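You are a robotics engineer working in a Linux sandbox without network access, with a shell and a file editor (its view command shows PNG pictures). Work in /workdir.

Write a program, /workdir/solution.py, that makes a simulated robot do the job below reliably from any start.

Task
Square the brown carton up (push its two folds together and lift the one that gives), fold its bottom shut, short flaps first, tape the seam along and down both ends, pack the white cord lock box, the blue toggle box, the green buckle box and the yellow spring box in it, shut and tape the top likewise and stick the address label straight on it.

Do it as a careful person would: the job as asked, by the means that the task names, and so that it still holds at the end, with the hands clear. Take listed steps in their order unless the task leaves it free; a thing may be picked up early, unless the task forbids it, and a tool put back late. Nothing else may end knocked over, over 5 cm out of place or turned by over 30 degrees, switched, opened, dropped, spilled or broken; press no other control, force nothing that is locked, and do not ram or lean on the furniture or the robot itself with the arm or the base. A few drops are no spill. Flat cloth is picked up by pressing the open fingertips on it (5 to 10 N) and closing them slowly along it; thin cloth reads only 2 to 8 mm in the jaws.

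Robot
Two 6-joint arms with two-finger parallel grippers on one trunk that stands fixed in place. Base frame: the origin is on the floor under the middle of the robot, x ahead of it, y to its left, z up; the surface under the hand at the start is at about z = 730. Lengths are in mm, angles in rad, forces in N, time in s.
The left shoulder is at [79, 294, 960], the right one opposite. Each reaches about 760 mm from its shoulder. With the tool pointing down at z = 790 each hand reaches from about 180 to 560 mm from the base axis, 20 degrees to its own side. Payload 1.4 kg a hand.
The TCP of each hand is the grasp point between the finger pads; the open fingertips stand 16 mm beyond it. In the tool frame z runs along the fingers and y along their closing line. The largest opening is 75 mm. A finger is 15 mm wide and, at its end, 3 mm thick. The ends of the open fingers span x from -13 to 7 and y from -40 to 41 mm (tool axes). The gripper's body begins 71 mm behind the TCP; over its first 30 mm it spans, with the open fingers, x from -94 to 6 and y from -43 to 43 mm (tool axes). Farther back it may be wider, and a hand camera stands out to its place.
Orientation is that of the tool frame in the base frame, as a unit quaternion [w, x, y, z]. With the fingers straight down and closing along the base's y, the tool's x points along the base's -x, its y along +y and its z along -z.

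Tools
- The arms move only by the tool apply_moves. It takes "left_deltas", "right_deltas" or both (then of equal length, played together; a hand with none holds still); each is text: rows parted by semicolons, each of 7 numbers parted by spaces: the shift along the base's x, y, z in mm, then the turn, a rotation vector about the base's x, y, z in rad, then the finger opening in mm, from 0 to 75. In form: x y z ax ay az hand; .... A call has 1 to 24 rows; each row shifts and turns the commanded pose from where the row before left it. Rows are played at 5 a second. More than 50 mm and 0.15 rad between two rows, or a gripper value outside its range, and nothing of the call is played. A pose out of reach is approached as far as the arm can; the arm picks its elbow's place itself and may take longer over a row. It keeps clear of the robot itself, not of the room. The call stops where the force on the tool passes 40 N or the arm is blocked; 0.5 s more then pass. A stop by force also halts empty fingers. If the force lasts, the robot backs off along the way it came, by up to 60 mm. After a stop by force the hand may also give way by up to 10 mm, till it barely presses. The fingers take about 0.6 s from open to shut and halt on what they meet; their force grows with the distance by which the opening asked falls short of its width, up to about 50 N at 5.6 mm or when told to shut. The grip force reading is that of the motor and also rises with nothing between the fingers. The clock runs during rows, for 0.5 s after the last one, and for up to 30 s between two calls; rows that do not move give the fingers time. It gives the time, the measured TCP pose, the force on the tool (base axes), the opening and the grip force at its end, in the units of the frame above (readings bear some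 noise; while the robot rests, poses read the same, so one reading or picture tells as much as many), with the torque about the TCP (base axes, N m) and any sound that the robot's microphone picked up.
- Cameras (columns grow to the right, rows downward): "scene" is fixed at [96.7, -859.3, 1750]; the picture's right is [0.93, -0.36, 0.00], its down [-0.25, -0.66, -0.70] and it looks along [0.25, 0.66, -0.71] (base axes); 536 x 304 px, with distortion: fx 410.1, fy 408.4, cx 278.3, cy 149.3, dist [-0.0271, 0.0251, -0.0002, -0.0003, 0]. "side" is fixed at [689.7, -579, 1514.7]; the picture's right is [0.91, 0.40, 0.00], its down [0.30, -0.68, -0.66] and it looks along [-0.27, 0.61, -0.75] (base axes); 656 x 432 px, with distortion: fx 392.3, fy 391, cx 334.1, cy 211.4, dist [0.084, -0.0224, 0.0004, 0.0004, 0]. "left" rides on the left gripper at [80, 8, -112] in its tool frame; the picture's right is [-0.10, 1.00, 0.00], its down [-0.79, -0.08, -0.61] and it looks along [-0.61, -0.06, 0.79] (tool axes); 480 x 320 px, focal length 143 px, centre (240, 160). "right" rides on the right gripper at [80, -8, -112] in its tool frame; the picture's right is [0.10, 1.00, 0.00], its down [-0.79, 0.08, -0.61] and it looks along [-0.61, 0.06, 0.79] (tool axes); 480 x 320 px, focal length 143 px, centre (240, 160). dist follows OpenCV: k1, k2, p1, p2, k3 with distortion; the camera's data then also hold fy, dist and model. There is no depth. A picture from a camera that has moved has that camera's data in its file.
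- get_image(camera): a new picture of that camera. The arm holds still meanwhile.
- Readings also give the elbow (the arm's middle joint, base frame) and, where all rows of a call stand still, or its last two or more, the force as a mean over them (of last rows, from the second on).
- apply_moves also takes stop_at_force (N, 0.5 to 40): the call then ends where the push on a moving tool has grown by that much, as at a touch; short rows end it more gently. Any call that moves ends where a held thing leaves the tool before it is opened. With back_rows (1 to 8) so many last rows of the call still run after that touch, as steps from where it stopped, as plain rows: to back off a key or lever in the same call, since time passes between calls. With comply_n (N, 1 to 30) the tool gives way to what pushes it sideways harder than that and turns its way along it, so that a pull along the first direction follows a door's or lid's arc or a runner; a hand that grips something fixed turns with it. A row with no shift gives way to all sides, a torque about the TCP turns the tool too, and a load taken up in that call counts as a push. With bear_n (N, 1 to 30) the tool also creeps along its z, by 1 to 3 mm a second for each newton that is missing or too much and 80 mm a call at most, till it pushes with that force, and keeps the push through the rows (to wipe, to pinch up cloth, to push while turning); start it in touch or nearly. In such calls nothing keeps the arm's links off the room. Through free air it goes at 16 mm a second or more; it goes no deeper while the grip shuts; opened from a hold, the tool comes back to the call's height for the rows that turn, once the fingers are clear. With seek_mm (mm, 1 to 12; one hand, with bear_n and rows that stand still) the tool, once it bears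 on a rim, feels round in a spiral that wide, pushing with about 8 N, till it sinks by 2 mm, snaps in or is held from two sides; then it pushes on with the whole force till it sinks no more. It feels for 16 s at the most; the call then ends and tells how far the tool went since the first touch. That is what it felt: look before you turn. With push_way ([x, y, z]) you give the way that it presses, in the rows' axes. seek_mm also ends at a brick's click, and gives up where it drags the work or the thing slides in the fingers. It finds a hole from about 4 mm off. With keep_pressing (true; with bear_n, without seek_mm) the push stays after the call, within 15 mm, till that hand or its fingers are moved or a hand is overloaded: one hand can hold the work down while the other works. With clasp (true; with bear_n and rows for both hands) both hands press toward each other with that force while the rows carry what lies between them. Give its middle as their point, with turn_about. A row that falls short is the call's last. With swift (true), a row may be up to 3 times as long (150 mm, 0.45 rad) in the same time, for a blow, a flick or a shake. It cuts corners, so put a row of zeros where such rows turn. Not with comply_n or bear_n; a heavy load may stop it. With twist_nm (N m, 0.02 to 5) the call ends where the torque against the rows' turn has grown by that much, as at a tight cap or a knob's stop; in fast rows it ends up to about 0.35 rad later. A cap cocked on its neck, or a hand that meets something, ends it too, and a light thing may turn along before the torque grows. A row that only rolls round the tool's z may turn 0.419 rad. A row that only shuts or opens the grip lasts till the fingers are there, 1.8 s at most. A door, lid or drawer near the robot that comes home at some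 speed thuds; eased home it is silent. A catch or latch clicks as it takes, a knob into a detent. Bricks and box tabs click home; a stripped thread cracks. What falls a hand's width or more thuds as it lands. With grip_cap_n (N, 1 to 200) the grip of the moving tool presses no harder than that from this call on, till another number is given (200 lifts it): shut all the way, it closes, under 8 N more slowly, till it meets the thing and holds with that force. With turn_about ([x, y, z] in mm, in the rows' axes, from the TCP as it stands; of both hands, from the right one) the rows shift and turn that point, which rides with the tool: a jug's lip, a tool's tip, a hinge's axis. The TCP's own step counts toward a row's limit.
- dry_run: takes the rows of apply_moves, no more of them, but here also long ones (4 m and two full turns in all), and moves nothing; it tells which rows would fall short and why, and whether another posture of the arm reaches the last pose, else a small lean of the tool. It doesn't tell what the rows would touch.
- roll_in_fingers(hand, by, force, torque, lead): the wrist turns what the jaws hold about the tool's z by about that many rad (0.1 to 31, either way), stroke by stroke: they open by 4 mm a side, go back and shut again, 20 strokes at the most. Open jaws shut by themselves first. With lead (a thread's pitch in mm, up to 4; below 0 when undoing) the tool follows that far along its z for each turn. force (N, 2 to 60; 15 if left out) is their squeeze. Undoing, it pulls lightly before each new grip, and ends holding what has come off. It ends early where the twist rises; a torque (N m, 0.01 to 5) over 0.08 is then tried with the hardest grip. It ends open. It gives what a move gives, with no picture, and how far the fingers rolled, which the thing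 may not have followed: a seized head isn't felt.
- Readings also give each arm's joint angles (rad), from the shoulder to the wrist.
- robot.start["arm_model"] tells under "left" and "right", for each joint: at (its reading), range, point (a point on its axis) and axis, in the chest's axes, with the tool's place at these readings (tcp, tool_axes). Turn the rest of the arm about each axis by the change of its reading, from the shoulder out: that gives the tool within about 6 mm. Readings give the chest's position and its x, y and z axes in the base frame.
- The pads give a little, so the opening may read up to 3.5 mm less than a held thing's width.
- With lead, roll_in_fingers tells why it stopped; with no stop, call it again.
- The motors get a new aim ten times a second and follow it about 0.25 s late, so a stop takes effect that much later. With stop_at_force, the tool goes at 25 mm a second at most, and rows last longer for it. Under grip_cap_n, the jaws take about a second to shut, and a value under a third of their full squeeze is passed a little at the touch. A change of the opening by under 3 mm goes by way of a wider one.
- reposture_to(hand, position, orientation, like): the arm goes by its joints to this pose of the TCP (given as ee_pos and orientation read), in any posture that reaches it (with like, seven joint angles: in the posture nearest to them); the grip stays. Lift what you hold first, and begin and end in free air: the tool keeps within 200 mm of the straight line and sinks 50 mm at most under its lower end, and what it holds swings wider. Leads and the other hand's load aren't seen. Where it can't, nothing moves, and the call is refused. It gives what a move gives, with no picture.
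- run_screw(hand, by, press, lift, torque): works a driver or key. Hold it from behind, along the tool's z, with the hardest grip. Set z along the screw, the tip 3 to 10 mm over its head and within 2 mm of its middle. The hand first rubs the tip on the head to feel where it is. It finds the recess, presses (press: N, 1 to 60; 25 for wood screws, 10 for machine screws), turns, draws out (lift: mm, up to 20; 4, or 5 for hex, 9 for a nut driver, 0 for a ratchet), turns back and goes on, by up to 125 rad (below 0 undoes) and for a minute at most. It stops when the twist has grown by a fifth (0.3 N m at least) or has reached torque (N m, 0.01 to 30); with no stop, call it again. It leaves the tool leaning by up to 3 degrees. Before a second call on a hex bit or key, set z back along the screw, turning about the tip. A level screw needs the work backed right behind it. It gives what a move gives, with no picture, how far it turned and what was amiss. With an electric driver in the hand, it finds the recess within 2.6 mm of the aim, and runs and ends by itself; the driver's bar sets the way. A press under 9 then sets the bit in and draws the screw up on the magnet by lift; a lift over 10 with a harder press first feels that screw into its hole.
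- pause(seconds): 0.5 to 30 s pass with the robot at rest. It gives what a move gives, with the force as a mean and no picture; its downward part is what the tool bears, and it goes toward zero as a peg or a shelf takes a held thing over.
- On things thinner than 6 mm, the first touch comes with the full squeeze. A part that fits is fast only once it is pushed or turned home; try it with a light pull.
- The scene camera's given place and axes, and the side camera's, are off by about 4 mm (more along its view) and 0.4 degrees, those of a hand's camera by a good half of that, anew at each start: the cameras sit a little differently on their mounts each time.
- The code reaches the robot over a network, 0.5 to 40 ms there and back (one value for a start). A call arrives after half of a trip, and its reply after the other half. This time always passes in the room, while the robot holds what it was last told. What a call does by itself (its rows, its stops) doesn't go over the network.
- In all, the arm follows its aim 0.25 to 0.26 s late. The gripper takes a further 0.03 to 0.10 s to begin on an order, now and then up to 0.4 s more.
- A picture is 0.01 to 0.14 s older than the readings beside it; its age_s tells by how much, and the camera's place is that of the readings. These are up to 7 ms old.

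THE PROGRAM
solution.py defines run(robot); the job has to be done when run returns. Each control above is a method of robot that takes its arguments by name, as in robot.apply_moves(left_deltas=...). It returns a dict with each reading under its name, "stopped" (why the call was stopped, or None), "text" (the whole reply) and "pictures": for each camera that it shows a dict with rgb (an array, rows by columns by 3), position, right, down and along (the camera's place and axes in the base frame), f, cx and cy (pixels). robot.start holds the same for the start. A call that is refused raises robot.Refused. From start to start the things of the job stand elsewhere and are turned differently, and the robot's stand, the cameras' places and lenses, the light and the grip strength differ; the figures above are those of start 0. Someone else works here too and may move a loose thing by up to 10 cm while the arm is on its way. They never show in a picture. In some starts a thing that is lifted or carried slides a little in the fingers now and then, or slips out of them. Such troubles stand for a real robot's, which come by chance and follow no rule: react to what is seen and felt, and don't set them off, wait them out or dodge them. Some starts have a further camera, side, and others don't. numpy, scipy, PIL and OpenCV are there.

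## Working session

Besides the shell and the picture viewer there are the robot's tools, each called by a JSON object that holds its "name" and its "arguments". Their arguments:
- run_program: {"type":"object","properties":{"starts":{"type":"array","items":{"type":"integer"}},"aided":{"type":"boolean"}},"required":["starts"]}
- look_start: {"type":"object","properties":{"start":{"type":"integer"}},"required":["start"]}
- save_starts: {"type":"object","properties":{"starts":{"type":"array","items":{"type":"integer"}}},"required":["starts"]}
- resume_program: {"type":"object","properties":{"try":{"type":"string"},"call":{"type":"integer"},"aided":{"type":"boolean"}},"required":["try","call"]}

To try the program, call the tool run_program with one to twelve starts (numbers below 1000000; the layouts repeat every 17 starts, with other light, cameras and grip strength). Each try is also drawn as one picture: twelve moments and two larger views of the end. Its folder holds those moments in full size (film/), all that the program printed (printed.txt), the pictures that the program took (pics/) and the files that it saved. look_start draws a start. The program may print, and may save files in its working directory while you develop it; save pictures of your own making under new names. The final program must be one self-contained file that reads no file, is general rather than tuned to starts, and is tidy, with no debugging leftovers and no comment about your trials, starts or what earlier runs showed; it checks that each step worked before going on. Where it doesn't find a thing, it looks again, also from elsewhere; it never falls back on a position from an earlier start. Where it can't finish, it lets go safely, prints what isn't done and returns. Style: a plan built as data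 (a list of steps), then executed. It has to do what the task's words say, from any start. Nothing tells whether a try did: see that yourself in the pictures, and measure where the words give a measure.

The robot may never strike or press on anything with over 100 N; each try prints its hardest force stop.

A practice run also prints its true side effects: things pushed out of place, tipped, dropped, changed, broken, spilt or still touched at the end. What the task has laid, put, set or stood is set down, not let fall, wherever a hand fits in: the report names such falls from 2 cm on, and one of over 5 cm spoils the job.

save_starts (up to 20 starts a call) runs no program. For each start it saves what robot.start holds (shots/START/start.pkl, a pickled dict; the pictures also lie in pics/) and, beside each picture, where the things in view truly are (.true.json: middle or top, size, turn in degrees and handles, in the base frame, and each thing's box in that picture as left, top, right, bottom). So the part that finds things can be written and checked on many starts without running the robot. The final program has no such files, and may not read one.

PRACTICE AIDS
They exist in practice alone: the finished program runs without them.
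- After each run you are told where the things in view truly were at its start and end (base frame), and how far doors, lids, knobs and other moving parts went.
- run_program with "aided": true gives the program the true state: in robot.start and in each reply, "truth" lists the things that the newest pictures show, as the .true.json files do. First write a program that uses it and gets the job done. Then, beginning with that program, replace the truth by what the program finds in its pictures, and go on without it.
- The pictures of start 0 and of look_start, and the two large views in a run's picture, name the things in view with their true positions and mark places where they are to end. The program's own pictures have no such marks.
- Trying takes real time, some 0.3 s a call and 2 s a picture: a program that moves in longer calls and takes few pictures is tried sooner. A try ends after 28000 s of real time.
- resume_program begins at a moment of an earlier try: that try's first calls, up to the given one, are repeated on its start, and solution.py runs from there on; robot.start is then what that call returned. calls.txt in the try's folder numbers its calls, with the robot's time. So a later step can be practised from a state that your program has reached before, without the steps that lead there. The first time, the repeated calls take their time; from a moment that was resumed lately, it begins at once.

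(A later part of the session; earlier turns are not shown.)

```bash
cd /workdir && cat src/h_steps.py
```

```text
# ---------------------------------------------------------------------------
# The steps of the job
# ---------------------------------------------------------------------------

CREASE_TIME = 14                            # seconds that a fold is held to make it stay
LABEL_PUSH = 11                             # makes the label stick
SLIDING = 3                                 # pull that a thing under a fingertip needs
LOOSE = (*BOXES, "gun")

# The hand that takes a loose thing, its opening on the way there, the thing's sizes where it is gripped,
# the squeeze that it bears, and the place (x, y, yaw) where it is least in the way.
Handling = collections.namedtuple("Handling", "hand gap sizes squeeze aside")
HANDLING = {"gun": Handling("right", GUN_GAP, (0, 22, 30), 200, (390, -480, 75)),
            **dict.fromkeys(BOXES, Handling("left", OPEN - 3, 2 * BOX_HALF, 20, (380, 420, 0)))}


class Station(collections.namedtuple("Station", "needs ideal yaws urgent", defaults=(None,))):
    """Where the carton is worked on.

    It names the hand poses that are to be possible there, the ideal place (x, y, yaw), the yaws
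    that are tried, and how many of the poses are enough to leave the carton where it is.
    """

    def first(self, count):
        return self._replace(needs=lambda *given: itertools.islice(self.needs(*given), count))


SQUARING = Station(Planner.squaring_poses, (420, -90, 90), range(60, 121, 10))
FOLDING = Station(functools.partial(Planner.folding_poses, packed=False), (400, -10, 100), range(70, 131, 15), 2)
TAPING = Station(Planner.taping_poses, (430, -60, 124), (116, 124, 132))
HALF_TURNED = Station(functools.partial(Planner.turning_poses, motion=turn("z", -95)), (460, 0, 45), (40, 45, 52))
TURNED = Station(Planner.taping_poses, (440, -45, -52), (-44, -52, -60))
TUMBLING = Station(functools.partial(Planner.turning_poses, motion=turn("x", 90)), (425, -20, 90), (80, 90, 100))
FILLING = Station(Planner.filling_poses, (405, 60, 100), range(70, 121, 10))
CLOSING = FILLING._replace(needs=functools.partial(Planner.folding_poses, packed=True), urgent=2)
ASIDE = Station(lambda *_: (), (440, 150, 105), (75, 90, 105, 120, 135))
LABELLING = Station(Planner.labelling_poses, (430, 60, 90), range(60, 121, 10))


class Job(Watcher):
    def begin_step(self):
        self.whim, self.shunned = 0, []

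    def think_again(self, trouble):
        """After a failed try: choose other poses and, at last or if room was lacking, another place for the carton."""
        self.whim += 4
        if "carton" in self.things and (isinstance(trouble, (NoRoom, NoWay)) or self.whim == 12):
            self.shunned.append(self.things["carton"].pose)

    def shuns(self, carton, within=(55, 20)):
        return any(np.less(apart(carton.tidied().pose, pose), within).all() for pose in self.shunned)

    def get_ready(self):
        self.survey()
        self.gun_home, self.packed = self.things["gun"], []

    @contextlib.contextmanager
    def without(self, names):
        """Plan as if some things were out of the way."""
        self.ignored = names
        yield
        self.ignored = ()

    def loose(self):
        """The loose things that are on the table, the nearest first."""
        return sorted(set(LOOSE) & set(self.things), key=lambda name: norm(origin(self.things[name].pose)))

    def park(self, hand):
        """Take a hand out of the way, to its own side."""
        x, y, z, lean = combinations((230, 280, 340), (260, 320, 380), (980, 1040, 1120), (20, 40))
        poses = shift(x, -SIGN[hand] * y, z) @ pointing(0, lean)
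        choice = self.choose(hand, poses[:, None], OPEN, abs(y - 350) / 20 + abs(x - 280) / 50 + z / 100,
                             held=self.arms[hand].held, beside=self.standing_balls(OTHER[hand]))
        if choice.merit > 0:
            self.travel(hand, choice.poses[0])

    def reach(self, *choices):
        """Bring hands to the first poses of their choices, one after the other."""
        def hindered(choice):
            poses, room = (choice.poses, 3 * ROOM) if len(choices) == 1 else (choice.poses[0], ROOM)
            return ball_distance(self.sweep(choice.hand, poses, choice.gap, self.arms[choice.hand].held),
                                 self.standing_balls(OTHER[choice.hand])) < room

        if min(choice.merit for choice in choices) <= -6:
            raise NoRoom("no room for the hands")
        order = sorted(choices, key=hindered)
        for attempt in range(3):
            try:
                if attempt or hindered(order[0]):
                    self.park(OTHER[order[0].hand])
                for choice in order:
                    self.travel(choice.hand, choice.poses[0], None if self.arms[choice.hand].held else choice.gap)
                return
            except NoWay:
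                order.reverse()
        raise NoWay("no free way for the hands")

    def approach(self, name, *choices):
        """Bring hands to a thing. Gives their poses, adjusted to what is seen from there."""
        before = self.things[name].pose
        self.reach(*choices)
        after = self.confirm(name).pose
        distance, angle = apart(before, after)
        if distance > 12 or angle > 7:
            raise Trouble(f"the {name} has moved")
        for other in self.loose():
            if other != name and self.has_moved(other):
                raise Trouble(f"the {other} has moved")
        return [after @ inv(before) @ choice.poses for choice in choices]

    def stand_clear(self):
        for hand in HANDS:
            with contextlib.suppress(NoWay):
                self.park(hand)

    def recover(self):
        """After a mishap, get back to empty hands that stand clear, as far as that can be done."""
        self.ignored, self.unknown = (), []
        for remedy in (self.ease_off, self.back_away, self.set_down, self.stand_clear, self.find_shaken):
            with contextlib.suppress(Trouble, self.robot.Refused):
                remedy()

    def ease_off(self):
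        self.wait(1)
        for hand, arm in self.arms.items():
            if arm.held and arm.held.name in LOOSE and (hand == self.slipped or self.opening(hand) < 10):
                self.things[arm.held.name] = levelled(arm.held.at(arm.pose() @ arm.held.pose), shaken=True)
                arm.held = None
        self.slipped = None
        self.move({hand: [Aim(arm.pose(), arm.aim.gap)] for hand, arm in self.arms.items()}, SLOW, dwell=1)

    def back_away(self):
        """Draw the hands back, and lift them till they are free."""
        def hemmed_in(hand):
            balls = self.standing_balls(hand)
            return (block_distance(balls[:, :3], self.screens(HANDS)) - balls[:, 3]).min() < 10

        self.nudge({hand: 25 * Z - 25 * arm.aim.pose[:3, 2] for hand, arm in self.arms.items()}, SLOW)
        for hand in filter(hemmed_in, 4 * HANDS):
            self.nudge({hand: 35 * Z}, SLOW)

    def set_down(self, names=LOOSE):
        """Put what the hands hold of some things back where it was taken from."""
        for hand, arm in self.arms.items():
            if arm.held and arm.held.name in names:
                with contextlib.suppress(NoWay):
                    self.park(OTHER[hand])
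                self.put(hand, arm.held.rest)

    def find_shaken(self):
        for name in self.loose():
            if self.things[name].shaken:
                self.see(name)

    # -- Loose things --------------------------------------------------------

    def pick(self, name, choice):
        """Take a thing from the table, with the first two poses of a choice."""
        hand, gap, sizes, squeeze, _ = HANDLING[name]
        arm, grip = self.arms[hand], self.approach(name, choice._replace(gap=gap))[0][1]
        thing = self.things[name]
        self.move({hand: [Aim(grip @ shift(z=-40), gap)]}, 10, dwell=1)
        self.settle(hand)
        self.move({hand: [Aim(grip, gap)]}, 10, dwell=1)
        self.grip(hand, 0, grip_cap_n=squeeze)
        if abs(self.opening(hand) - sizes[abs(grip[:3, 1] @ thing.pose[:3, :3]).argmax()]) > 6:
            self.grip(hand, gap)
            self.things[name] = thing.at(thing.pose, shaken=True)
            raise Trouble(f"the fingers missed the {name}")
        arm.held = self.things.pop(name).at(inv(grip) @ thing.pose, name=name, rest=thing.pose)
        self.nudge({hand: 45 * Z - 25 * arm.aim.pose[:3, 2]}, 10)

    def put(self, hand, pose):
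        """Set down what a hand holds."""
        arm = self.arms[hand]
        tool, gap = pose @ inv(arm.held.pose), min(self.opening(hand) + 26, OPEN - 3)
        self.travel(hand, moved(tool, 45 * Z - 15 * tool[:3, 2]))
        self.move({hand: [Aim(moved(tool, 20 * Z)), Aim(tool)]}, SLOW, dwell=1)
        self.things[arm.held.name], arm.held = arm.held.at(pose), None
        self.move({hand: [Aim(tool)]}, dwell=2)
        self.grip(hand, gap)
        self.move({hand: [Aim(tool @ HOVER, gap)]})

    def relocate(self, name, suitable=bool, ideal=None):
        """Move a box or the gun to a suitable place, near an ideal one or else off to the side.

        If it lies askew, it is set down so that it tips toward upright.
        """
        hand, gap, *_, aside = HANDLING[name]
        for _ in range(2):
            if self.pick_poses(hand, name, lifting_grips(name, self.things[name])[0], gap).merit < 3:
                self.pull_nearer(name)
        thing, ideal = self.things[name], ideal or aside
        grips, cost = lifting_grips(name, thing)
        righted, lean, above = righting(thing, self.random.choice((-1, 1)))

        def released(place):
            return rested(place.at(place.pose @ lean), above)

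        def needs(place):
            yield self.pick_poses(hand, name, grips, gap - 14 * (above > 0), cost, [thing, released(place)])

        yaws = ideal[2] + (np.arange(-180, 180, 20) if name == "gun" or above else np.arange(-100, 101, 25))
        goal = self.best_place(filter(suitable, self.free_places(name, righted, ideal, yaws, (300, 540), 10 + above)), needs)
        if goal is None:
            raise NoRoom(f"no place for the {name}")
        self.pick(name, next(needs(goal)))
        self.put(hand, released(goal).pose)
        self.things[name] = goal
        self.see(name)

    def set_upright(self, name):
        for _ in range(4):
            if not self.see(name).askew():
                return
            self.relocate(name)
        raise Trouble(f"the {name} does not come to lie upright")

    def lay_ready(self, name, poses_for):
        """See to it that a thing lies where it can be taken with certain poses, and give those."""
        self.set_upright(name)
        if poses_for(self.see(name)).merit < 4:
            self.relocate(name, lambda place: poses_for(place).merit > 10)
        return poses_for(self.things[name])

    def make_room(self, names, way, choices):
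        """Clear some loose things from where the hands and the carton are going to be."""
        balls = np.vstack([self.sweep(choice.hand, choice.poses, choice.gap) for choice in choices]
                          + [np.pad(moment.points(), ((0, 0), (0, 1))) for moment in way[1:]])

        def room(thing):
            return (block_distance(balls[:, :3], thing.blocks()) - balls[:, 3]).min()

        for name in self.loose():
            if name in names and room(self.things[name]) < ROOM and room(self.see(name)) < ROOM:
                self.relocate(name, lambda place: room(place) > ROOM + 8)

    # -- Moving the carton ---------------------------------------------------

    def suits(self, station, carton, least):
        """Whether the carton can be worked on where it is."""
        return (min(station.yaws) - 12 < yaw_of(carton.pose) < max(station.yaws) + 12
                and self.footing(carton, ("carton",)) > -8 and not self.shuns(carton, (30, 10))
                and all(choice.merit > least for choice in station.first(station.urgent).needs(self, carton)))

    def place_carton(self, station):
        """See to it that the carton is at a station."""
        for least in (AMPLE / 2, 1, 0, -3):
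            if self.suits(station, self.see("carton"), least):
                return
            self.move_carton(station)
        raise Trouble("the carton does not get to its place")

    def move_carton(self, station, tumble=0):
        """Clear a place for a station and move the carton there, or as far toward it as one hold allows."""
        carton = self.see("carton")
        for name in filter(self.has_moved, self.loose()):
            self.see(name)
        flat = carton.skew < -80
        way_to = functools.partial(sliding_way if flat else carton_way, carton)

        def holds(way):
            return self.sliding_poses(way) if flat else (self.clasp_poses(hand, way) for hand in HANDS)

        def search(station, tumble, least):
            def needs(place):
                yield from station.needs(self, place.tidied())
                way = way_to(place)
                if min(self.footing(moment, ("carton",)) for moment in way[2:-1]) > -12:
                    yield from holds(way)
                else:
                    yield Choice(-100, None, None, None)

            places = self.free_places("carton", carton.at(carton.pose @ turn("x", tumble)), station.ideal, station.yaws,
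                                      room=14 if tumble else 4)
            goal = self.best_place(itertools.filterfalse(self.shuns, places), needs, least)
            return goal and (way_to(goal), list(needs(goal)))

        wishes = [(station, tumble, AMPLE / 2), (station.first(station.urgent), tumble, 0)]
        if tumble:
            wishes += [(station.first(0), tumble, 0), (TUMBLING, 0, 0)]
        else:
            yaw = (yaw_of(carton.pose) + station.ideal[2]) / 2
            wishes.append((ASIDE._replace(ideal=(*station.ideal[:2], yaw), yaws=(yaw - 12, yaw, yaw + 12)), 0, 0))
        for wish in wishes:
            for names in [(), BOXES][:1 + (len(self.packed) < len(BOXES))] + [LOOSE] * (station is not TAPING):
                with self.without(names):
                    found = search(*wish)
                with contextlib.suppress(NoRoom):
                    if found:
                        way, choices = found
                        self.make_room(names, way, choices)
                        if np.greater(apart(way[-1].pose, carton.pose), (12, 4)).any():
                            (self.drag if flat else self.clasp)("carton", way, list(holds(way)))
                        return
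        raise Trouble("no place to work on the carton")

    def tumble(self, station, end):
        """Give the carton a quarter turn about its length, toward having a given end up."""
        carton = self.see("carton")
        rises = carton.at(carton.pose @ turn("x", -90)).tidied().upper_end() == end
        self.move_carton(station, -90 if rises else 90)

    def drag(self, name, way, choices):
        """Slide a thing over the table, under shut fingertips or pinched between open ones."""
< truncated lines 308-384 >
...""Stand the left fingers on the table, while the right hand goes through some aims."""
        self.move({"left": [Aim(poses[0]), Aim(moved(poses[1], 20 * Z))], "right": right[:1]}, SLOW, dwell=1)
        self.settle("left")
        self.move({"left": [Aim(poses[1]), Aim(poses[1], 0, -6 * Z)], "right": right[1:]}, SLOW, dwell=1)

    def overbend_carton(self):
        """Take the risen fold well past square, so that it springs back to square."""
        carton = self.see("carton")
        angles = np.linspace(carton.skew + 90, OVERBEND[0], 6)
        left, right = self.approach("carton", self.stop_poses(carton, angles), self.hook_poses(carton, angles))
        along = carton.pose[:3, 0]
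        self.set_stop(left, [Aim(pose, OPEN) for pose in right[:2]])
        self.move({"left": [Aim(pose, 0, -3 * along - 5 * Z) for pose in left[1:]],
                   "right": [Aim(pose, OPEN, 2 * along) for pose in right[2:-len(OVERBEND)]]}, SLOW)
        self.peek("hooked")
        bearing = [Aim(pose, OPEN, -4 * Z, vec(0, OPEN / 2, TIP)) for pose in right[-len(OVERBEND):]]
        self.move({"right": bearing[:1], "left": [Aim(left[-1])]}, SLOW)
        self.nudge({"left": 25 * along + 15 * Z}, SLOW)
        self.things["carton"] = carton.opened(OVERBEND[0])
        self.park("left")
        self.peek("left off")
        self.move({"right": bearing[1:]}, SLOW)
        self.wait(3)
        self.peek("over")
        self.move({"right": [Aim(aim.pose, OPEN) for aim in bearing[-2::-1]]}, SLOW)
        self.nudge({"right": 60 * Z})
        self.things["carton"] = carton.opened(90)

    # -- Folding -------------------------------------------------------------

    def fold_short_flaps(self, packed):
        carton = self.see("carton")
        most = {"left": 180, "right": ON_STACK if packed else 180}
        choices = [self.short_flap_poses(hand, carton, most[hand]) for hand in HANDS]
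        paths = {}
        poses = dict(zip(HANDS, self.approach("carton", *choices)))
        for hand in HANDS:
            angles = np.minimum(SHORT_FOLD, most[hand])
            pushes = np.where(angles < SHORT_FOLD, 8, np.where(angles > 0, SHORT_PUSH, 1))
            paths[hand] = [Aim(pose, 0, -push * carton.flap(OWN_END[hand], angle)[:3, 0])
                           for pose, angle, push in zip(poses[hand], angles, pushes)][1:]
        self.move(paths, 10)
        self.wait(CREASE_TIME)
        self.peek("short held")
        self.move({hand: [Aim(pose) for pose in poses[hand][-2:1:-1]] for hand in HANDS}, 10)
        self.things["carton"] = carton.folded({0: 92, 2: 58 if packed else 92})

    def fold_long_flap(self, side, packed):
        carton = self.see("carton")
        hand, push, hold = self.long_flap_poses(carton, side, packed)
        helper, (push, hold) = OTHER[hand], self.approach("carton", push, hold)
        down, backing = (-15 * Z, 0.4) if packed else (np.zeros(3), 1)
        self.move({hand: [Aim(push[1])], helper: [Aim(hold[1]), Aim(hold[1], 0, down)]}, SLOW)

        def round_crease(pose):
            x, _, z = point_of(inv(carton.flap(side, 0)) @ pose @ inv(AT_TIP)).T
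            return np.arctan2(-x, z)

        def bear(angle, slope):
            k, share = divmod(np.interp(angle, LONG_FOLD, np.linspace(0, len(push) - 1.001, len(push))), 1)
            force = long_push(carton, side, slope, strength)
            self.move({hand: [Aim(blend(*push[int(k):][:2], share), 0, force)],
                       helper: [Aim(hold[1], 0, down - backing * force * vec(1, 1, 0))]}, SLOW, dwell=1)
            pose = moved(self.arms[hand].pose(), self.lag(helper) * vec(1, 1, 0))
            return np.interp(round_crease(pose), round_crease(push), LONG_FOLD)

        carton = self.things["carton"]
        angle = max(carton.flaps[0, side], 0)
        strength = LONG_PUSH if angle < 8 else 3        # a crease that has been bent gives easily at first
        for _ in range(12):
            before, angle = angle, bear(angle + 18, angle + 20)
            strength = np.clip(strength + (before + 16 - angle) / 8, LONG_PUSH - 2, LONG_PUSH + 7)
            self.peek("fold %.0f %.1f" % (angle, strength))
            if angle > 80:
                break
        strength += 1
        if bear(90, 90) < 78:
            self.peek("failed")
            raise Trouble("the long flap does not fold")
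        self.wait(CREASE_TIME)
        self.peek("long held")
        self.move({helper: [Aim(hold[1]), Aim(hold[0])]}, SLOW)
        self.move({hand: [Aim(pose) for pose in push[:-6:-1]]}, SLOW)
        self.things["carton"] = carton.folded({0: 90, 2: 90, side: 53})

    # -- Taping --------------------------------------------------------------

    def lay_gun_ready(self):
        return self.lay_ready("gun", lambda place: self.pick_poses("right", "gun", TAPING_GRIP[None], GUN_GAP, 0, [place]))

    def roll(self, place, push=(0, 0), off=(0, 0, 0)):
        """The aim that puts the roller at a place of the stroke, or a little off it, pushing along the seam and up."""
        carton, gun = self.things["carton"], self.arms["right"].held
        return Aim(gun_on(carton, *np.add(STROKE[place], off)) @ inv(gun.pose), 0,
                   push[0] * carton.pose[:3, 0] + push[1] * Z, point_of(gun.pose, *ROLLER))

    def roll_on(self, start, *stages):
        """Run the roller over a face from a start in free air, again if no tape is heard to unwind. Gives the trim."""
        for _ in range(3):
            self.move({"right": [self.roll(*start)]}, 6, dwell=1)
            self.see_held("right")
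            self.move({"right": [self.roll(*start)]}, 6, dwell=1)
            self.settle("right")
            self.move({"right": [self.roll(stages[0][0])]}, 6)
            trim = self.steer("right", [self.roll(*stage) for stage in stages])
            if all("rip" in sound for sound in self.sounds[-2:]):
                return trim
            away = -unit(self.arms["right"].aim.force)
            for distance in (3, 14):
                self.nudge({"right": distance * away}, 6)
        raise Trouble("the tape does not stick")

    def tape(self):
        """Lay a strip up the right end and along the seam, and cut it on the far edge."""
        right, roll = self.arms["right"], self.roll
        carton = self.see("carton")
        self.pick("gun", self.lay_gun_ready())
        above, on = self.approach("carton", *self.taping_poses(carton, right.held))[1]
        carton = self.things["carton"]
        hold = -(HOLD_PUSH + 5 * (not carton.taped[0].any())) * Z - 2 * carton.pose[:3, 0]
        self.move({"left": [Aim(moved(on, 30 * Z), OPEN), Aim(moved(on, 15 * Z), OPEN, -10 * Z), Aim(on, OPEN, hold)]},
                  SLOW, dwell=2)
        if self.lag("left")[2] < -8:
            raise Trouble("the flaps are not held down")
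        self.roll_on(("before",), ("start", (4.8, 0)), ("rise", (4.8, 0), (0, -22, 0)), ("rise", (4.5, 0)))
        self.move({"right": [roll("rise", off=(-3, 0, 0)), roll("rise", off=(-5, 20, 0)), roll("on", off=(-16, 9, 0))]}, 6)
        trim = self.roll_on(("on", (0, 0), (0, 8, 0)), ("on", (0, -3)), ("on", (0, -6.5)),
                            ("tacked", (0, -6.5), (-35, 0, 0)), ("tacked", (0, -6.5)))
        self.peek("tacked")
        self.move({"left": [Aim(on, OPEN), Aim(above, OPEN)]}, SLOW)
        self.park("left")
        self.steer("right", [roll("off", (0, -6.5), (-45 * k, 0, 3 * k)) for k in (2, 1, 0)], trim)
        self.move({"right": [roll("off", (1, -1), (12, 0, -10)), roll("cut", (0, -1), (0, 12, 0)), roll("cut", (0, -2))]}, 6)
        self.peek("cut")
        self.move({"right": [roll("cut"), roll("cut", off=(10, 70, 10))]}, SLOW)
        self.things["carton"] = carton.shut()
        self.put("right", right.held.rest)
        if self.tape_shows():
            self.things["carton"].taped[0, OWN_END["right"]] = True

    # -- Packing -------------------------------------------------------------

    def next_box(self, carton):
        """The first box that can be laid ready for packing, and the poses for that."""
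        for name in sorted(set(BOXES) & set(self.things), key=BOXES.index):
            with contextlib.suppress(NoRoom):
                return name, self.lay_ready(name, functools.partial(self.packing_poses, carton, len(self.packed), name))
        raise NoRoom("no box can be taken")

    def pack(self):
        name, choice = self.next_box(self.see("carton"))
        self.pick(name, choice)
        arm = self.arms["left"]
        way = choice.poses[2:] @ arm.held.pose
        self.travel("left", choice.poses[2])
        self.see_held("left")
        distance, angle = apart(way[0] @ inv(arm.held.pose), choice.poses[2])
        if distance > 14 or angle > 12:
            raise Trouble(f"the {name} has slid in the fingers")
        way, = self.approach("carton", choice._replace(poses=way @ inv(arm.held.pose)))
        self.move({"left": [Aim(pose) for pose in way]}, 10, dwell=1)
        self.peek("in")
        if norm(self.lag("left")) > 14:
            self.move({"left": [Aim(pose) for pose in way[::-1]]}, 10)
            raise Trouble(f"the {name} does not go in")
        box, arm.held = arm.held.at(moved(way[-1] @ arm.held.pose, -8 * Z), shaken=True), None
        self.grip("left", BOX_GAP)
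        self.packed.append(name)
        self.move({"left": [Aim(pose, BOX_GAP) for pose in way[-2::-1]]})
        sighting = self.track(name, box, self.views_of(box))
        self.peek("packed", name, sighting, self.views_of(box))
        if sighting.missed > 3 * sighting.found + 20:
            self.things[self.packed.pop()] = levelled(box)
            raise Trouble(f"the {name} is not to be seen in the carton")
        carton = self.things["carton"]
        carton.weight = CARTON_WEIGHT + BOX_WEIGHT * len(self.packed)
        carton.middle = np.mean(SLOTS[:len(self.packed)], 0)[0] * X

    # -- The label -----------------------------------------------------------

    def take_label(self, hold):
        hand, arm = hold.hand, self.arms[hold.hand]
        poses, = self.approach("label", hold._replace(gap=LABEL_GAP))
        self.move({hand: [Aim(pose, LABEL_GAP) for pose in poses[:2]]}, SLOW, dwell=1)
        self.settle(hand)
        self.grip(hand, 0)
        label = self.things.pop("label")
        drooping = label.pose @ shift(-LABEL_THIRD) @ turn("y", tilt_of(poses[1]) - 72) @ shift(LABEL_THIRD)
        arm.held = label.at(inv(poses[1]) @ drooping, name="label", rest=drooping)
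        self.move({hand: [Aim(poses[2])]}, 5)

    def lay_label(self, hand, poses, goal):
        """Lower the label on the carton, again if it does not lie as it should. Gives the poses as corrected."""
        label = make_laid_label(moved(goal, -2.5 * Z), 26)
        for _ in range(3):
            self.move({hand: [Aim(poses[1]), Aim(poses[1], 0, -1.5 * Z)]}, 6)
            sighting = self.track("stuck label", label, self.views_of(label))
            self.peek("laid", "label", sighting, self.views_of(label))
            if clear(sighting) and np.greater(apart(sighting.thing.pose, label.pose), (8, 2.5)).any():
                poses = label.pose @ inv(sighting.thing.pose) @ poses
            elif sighting.missed < 2 * sighting.found + 6:
                return poses
            self.move({hand: [Aim(moved(self.arms[hand].aim.pose, 20 * Z)), Aim(poses[0])]}, SLOW)
        raise Trouble("the label does not lie straight")

    def dab(self, hand, poses):
        """Press with the fingertips at one pose after the other, and go on pressing at the last."""
        rising = []
        for pose in poses:
            down = [Aim(moved(pose, 25 * Z)), Aim(pose)]
            self.move({hand: [*rising, *down, Aim(pose, 0, -LABEL_PUSH * Z)]}, SLOW, dwell=3)
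            rising = down[::-1]

    def lift_off(self, hand):
        self.nudge({hand: 0 * Z}, SLOW)
        self.nudge({hand: 45 * Z}, SLOW)

    def stick_label(self):
        """One hand lays the label on, and lets go of it while the other presses it down."""
        carton = self.see("carton")
        if "stuck label" in self.things:
            raise Trouble("the label is lost")
        if "label" in self.things:
            self.see("label")
            if self.label_poses(carton)[0].merit < 4:
                with contextlib.suppress(NoRoom):
                    self.make_room(LOOSE, [], self.labelling_poses(carton))
            self.label_hold = self.label_poses(carton), carton.pose
            self.take_label(self.label_hold[0][0])
        (hold, press, goal), planned = self.label_hold
        hand, helper = hold.hand, press.hand
        poses, = self.approach("carton", hold._replace(poses=carton.pose @ inv(planned) @ hold.poses[3:]))
        goal, pressing = self.things["carton"].pose @ goal, self.things["carton"].pose @ inv(planned) @ press.poses
        _, on, off = self.lay_label(hand, poses, goal)
        self.travel(helper, pressing[0], 0)
        self.things["stuck label"], self.arms[hand].held = make_laid_label(moved(goal, -2.5 * Z)), None
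        try:
            self.dab(helper, pressing[1:])
        finally:
            self.move({hand: [Aim(moved(on, 6 * Z), 12)]}, dwell=3)
            self.move({hand: [Aim(off, 12)]}, 4)
        self.lift_off(helper)
        self.park(helper)
        self.park(hand)

    def smooth_label(self):
        """Press on each third of the label."""
        carton, label = self.see("carton"), self.see("stuck label")
        middle = origin(inv(carton.pose) @ label.pose)[:2]
        choice = max((self.press_poses(hand, carton, [middle], repeats=LABEL_THIRD * vec(-1, 0, 1)) for hand in HANDS),
                     key=operator.attrgetter("merit"))
        self.dab(choice.hand, self.approach("carton", choice)[0][1:])
        self.lift_off(choice.hand)

    def return_gun(self):
        """Lay the gun where it was found, or as near to that as can be."""
        home = self.gun_home.pose
        self.set_upright("gun")
        if apart(self.see("gun").pose, home)[0] > 20:
            self.relocate("gun", ideal=(*origin(home)[:2], yaw_of(home)))

    # -- Checks --------------------------------------------------------------

    def is_open(self, angle):
        return self.see("carton").skew + 90 > angle

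    def stands(self, *ends):
        return self.see("carton").upper_end() in ends

    def is_folded(self, *sides):
        return self.see("carton").flaps[0, sides].min() > FOLDED

    def has_strips(self, count):
        return self.things["carton"].taped[0].sum() >= count

    def is_turned(self):
        return self.see("carton").taped[0, OWN_END["left"]]

    def is_packed(self, count):
        return len(self.packed) >= count

    def is_labelled(self):
        return "stuck label" in self.things and bool(self.see("stuck label"))

    def label_is_straight(self):
        place = inv(self.see("carton").pose) @ self.see("stuck label").pose
        return abs(wrap(yaw_of(place), 180)) < 6 and (abs(origin(place)[:2]) < (50, 40)).all()
```

```bash
cd /workdir && sed -n 305,388p src/h_steps.py; cat src/i_plan.py; (T=280 tools/all.sh 0 4 > /tmp/dry1.txt 2>&1 &)
```

```text
    def drag(self, name, way, choices):
        """Slide a thing over the table, under shut fingertips or pinched between open ones."""
        poses, gap = dict(zip([choice.hand for choice in choices], self.approach(name, *choices))), choices[0].gap
        push = Z * (0 if gap else -8)
        self.move({hand: [Aim(poses[hand][1], gap), Aim(poses[hand][1], 0, push)] for hand in poses}, SLOW, dwell=3)
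        self.things[name] = way[-1]
        self.move({hand: [Aim(pose, 0, push + SLIDING * unit(origin(pose - before)))
                          for before, pose in zip(poses[hand][1:], poses[hand][2:-1])] for hand in poses}, SLOW)
        self.move({hand: [Aim(self.arms[hand].pose()), Aim(self.arms[hand].pose(), gap)] for hand in poses}, SLOW, dwell=3)
        self.nudge(dict.fromkeys(poses, 45 * Z))

    def pull_nearer(self, name):
        """Slide a thing that cannot be lifted where it lies toward the middle of the arm's reach."""
        thing, (hand, gap, *_) = self.things[name], HANDLING[name]
        inward = (origin(ARM_BASE[hand]) - origin(thing.pose))[:2]
        home = azimuth(inward * (norm(inward) - 400))
        ways = [sliding_way(thing, thing.at(moved(thing.pose, length * heading(home + aside))))
                for length in (130, 90, 50) for aside in (0, 20, -20, 40, -40, 60, -60)]

        def hold(way):
            if name != "gun":
                behind = -0.4 * unit(origin(inv(thing.pose) @ way[-1].pose))
                return self.drag_poses(hand, name, way, BOX_HALF * (thing.pose[2, :3] + behind))
            pinch = self.drag_poses(hand, name, way, HANDLE_END, [yaw_of(thing.pose)], [0], gap)
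            if pinch.merit > 0 and not thing.askew():
                return pinch
            return self.drag_poses(hand, name, way, ROLL + vec(ROLL_RADIUS, ROLL_RADIUS, 24) * thing.pose[2, :3])

        way = max(ways, key=lambda way: min(8, hold(way).merit, *(self.footing(moment, (name,)) for moment in way[1:])))
        self.drag(name, way, [hold(way)])
        self.see(name)

    def clasp(self, name, way, choices):
        """Carry the carton between the two hands."""
        carton, poses = way[0], dict(zip(HANDS, self.approach(name, *choices)))
        squeeze = 5 + 1.3 * carton.weight
        paths = {}
        for hand in HANDS:
            bearing = [0] + [carton.weight / 2] * (len(way) - 3) + [0, 0]
            paths[hand] = [Aim(pose, 0, lift * Z - squeeze * wall[:3, 0])
                           for pose, wall, lift in zip(poses[hand][1:], clasped_walls(hand, way), bearing)]
        self.move({hand: [Aim(poses[hand][1])] + paths[hand][:2] for hand in HANDS}, SLOW)
        self.move({hand: paths[hand][2:-2] for hand in HANDS}, 12)
        self.things["carton"] = way[-1].tidied()
        self.move({hand: [*paths[hand][-2:], Aim(poses[hand][-2]), Aim(poses[hand][-1])] for hand in HANDS}, SLOW)

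    # -- Squaring up ---------------------------------------------------------

    def diagonal(self, carton, angle):
        """The direction from the right fold to the left one."""
        return bed_of(carton)[:3, :3] @ unit(-origin(right_fold(angle)))

    def open_carton(self):
        """Push the two folds together and lift the right one."""
        carton = self.see("carton")
        angles = [angle for angle, _ in OPENING]
        left, right = self.approach("carton", self.stop_poses(carton, angles), self.lift_poses(carton))
        carton = self.things["carton"]
        pushes = [push * self.diagonal(carton, angle) for angle, push in OPENING]
        paths = {"left": [Aim(pose, 0, -0.8 * push * vec(1, 1, 0) - 6 * Z) for pose, push in zip(left[1:], pushes)],
                 "right": [Aim(pose, 0, push + min(angle / 6, 3) * Z)
                           for pose, push, angle in zip(right[2:], pushes, angles)]}
        self.set_stop(left, [Aim(pose) for pose in right[:2]])
        for k in range(len(OPENING)):
            self.move({hand: paths[hand][k:k + 1] for hand in HANDS}, SLOW, dwell=2)
            self.peek("opening")
            gave = self.lag("right") @ carton.pose[:3, 0] < 22
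            if not gave:
                break
        self.wait(6)
        self.move({"left": [Aim(left[k + 1], 0, -3 * Z)],
                   "right": [Aim(pose) for pose in right[k + 2:-5 if gave else 1:-1]]}, SLOW)
        self.things["carton"] = carton.opened(25 if gave else 2)
        along = carton.pose[:3, 0]
        self.nudge({"left": 10 * along + 15 * Z, "right": -25 * along}, SLOW)
        self.nudge({"left": 30 * Z, "right": 50 * Z})

    def set_stop(self, poses, right):
        """Stand the left fingers on the table, while the right hand goes through some aims."""
        self.move({"left": [Aim(poses[0]), Aim(moved(poses[1], 20 * Z))], "right": right[:1]}, SLOW, dwell=1)
        self.settle("left")
        self.move({"left": [Aim(poses[1]), Aim(poses[1], 0, -6 * Z)], "right": right[1:]}, SLOW, dwell=1)



# ---------------------------------------------------------------------------
# The plan
# ---------------------------------------------------------------------------

# A step brings the carton to its station, does its action and makes its check.
# If that goes wrong, it is tried again with other poses.
Step = collections.namedtuple("Step", "what station action check", defaults=(None,))
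call = operator.methodcaller
TRIES = 6


def shutting(end, station, packed):
    """The steps that fold an end of the carton shut and tape it."""
    return [
        Step(f"fold the short {end} flaps", station, call("fold_short_flaps", packed), call("is_folded", *SHORT_SIDES)),
        Step(f"fold the far {end} flap", station, call("fold_long_flap", FAR, packed), call("is_folded", FAR)),
        Step(f"fold the near {end} flap", station, call("fold_long_flap", NEAR, False), call("is_folded", NEAR)),
        Step("lay the tape gun ready", ASIDE, call("lay_gun_ready")),
        Step(f"tape the {end} from one end", TAPING, call("tape"), call("has_strips", 1)),
        Step("turn the carton round", HALF_TURNED, call("move_carton", TURNED), call("is_turned")),
        Step(f"tape the {end} from the other end", TAPING, call("tape"), call("has_strips", 2)),
    ]


PLAN = [
    Step("find the things", None, call("get_ready")),
    Step("open the flat carton", SQUARING, call("open_carton"), call("is_open", 12)),
    Step("square the carton up", None, call("overbend_carton"), call("is_open", 82)),
    Step("stand the carton bottom up", None, call("tumble", FOLDING, "bottom"), call("stands", "bottom")),
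    *shutting("bottom", FOLDING, packed=False),
    Step("lay the carton on its side", TUMBLING, call("tumble", TUMBLING, "top"), call("stands", None, "top")),
    Step("stand the carton top up", None, call("tumble", FILLING, "top"), call("stands", "top")),
    *[Step(f"pack box {count} of 4", FILLING, call("pack"), call("is_packed", count)) for count in (1, 2, 3, 4)],
    *shutting("top", CLOSING, packed=True),
    Step("stick the address label on", LABELLING, call("stick_label"), call("is_labelled")),
    Step("press the address label down", None, call("smooth_label")),
    Step("put the tape gun back", None, call("return_gun")),
    Step("take the hands away and see the label lie straight", None, call("stand_clear"), call("label_is_straight")),
]


def perform(job, step):
    """Do a step of the plan. Tells whether it worked."""
    job.begin_step()
    for tries in range(TRIES):
        try:
            job.set_down()
            if tries and step.check and step.check(job):
                return True
            if step.station and not any(arm.held for arm in job.arms.values()):
                job.place_carton(step.station)
            step.action(job)
            if not step.check or step.check(job):
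                return True
            raise Trouble("not yet as it should be")
        except Exception as trouble:
            print(f"{step.what}: {trouble}")
            job.think_again(trouble)
                job.recover()
    return False


def run(robot):
    job = Job(robot)
    for number, step in enumerate(PLAN):
        if not perform(job, step):
                job.set_down(SMALL_THINGS)
            print("Not done:", "; ".join(later.what for later in PLAN[number:]))
            return
    print("The carton is packed, taped and labelled.")
```

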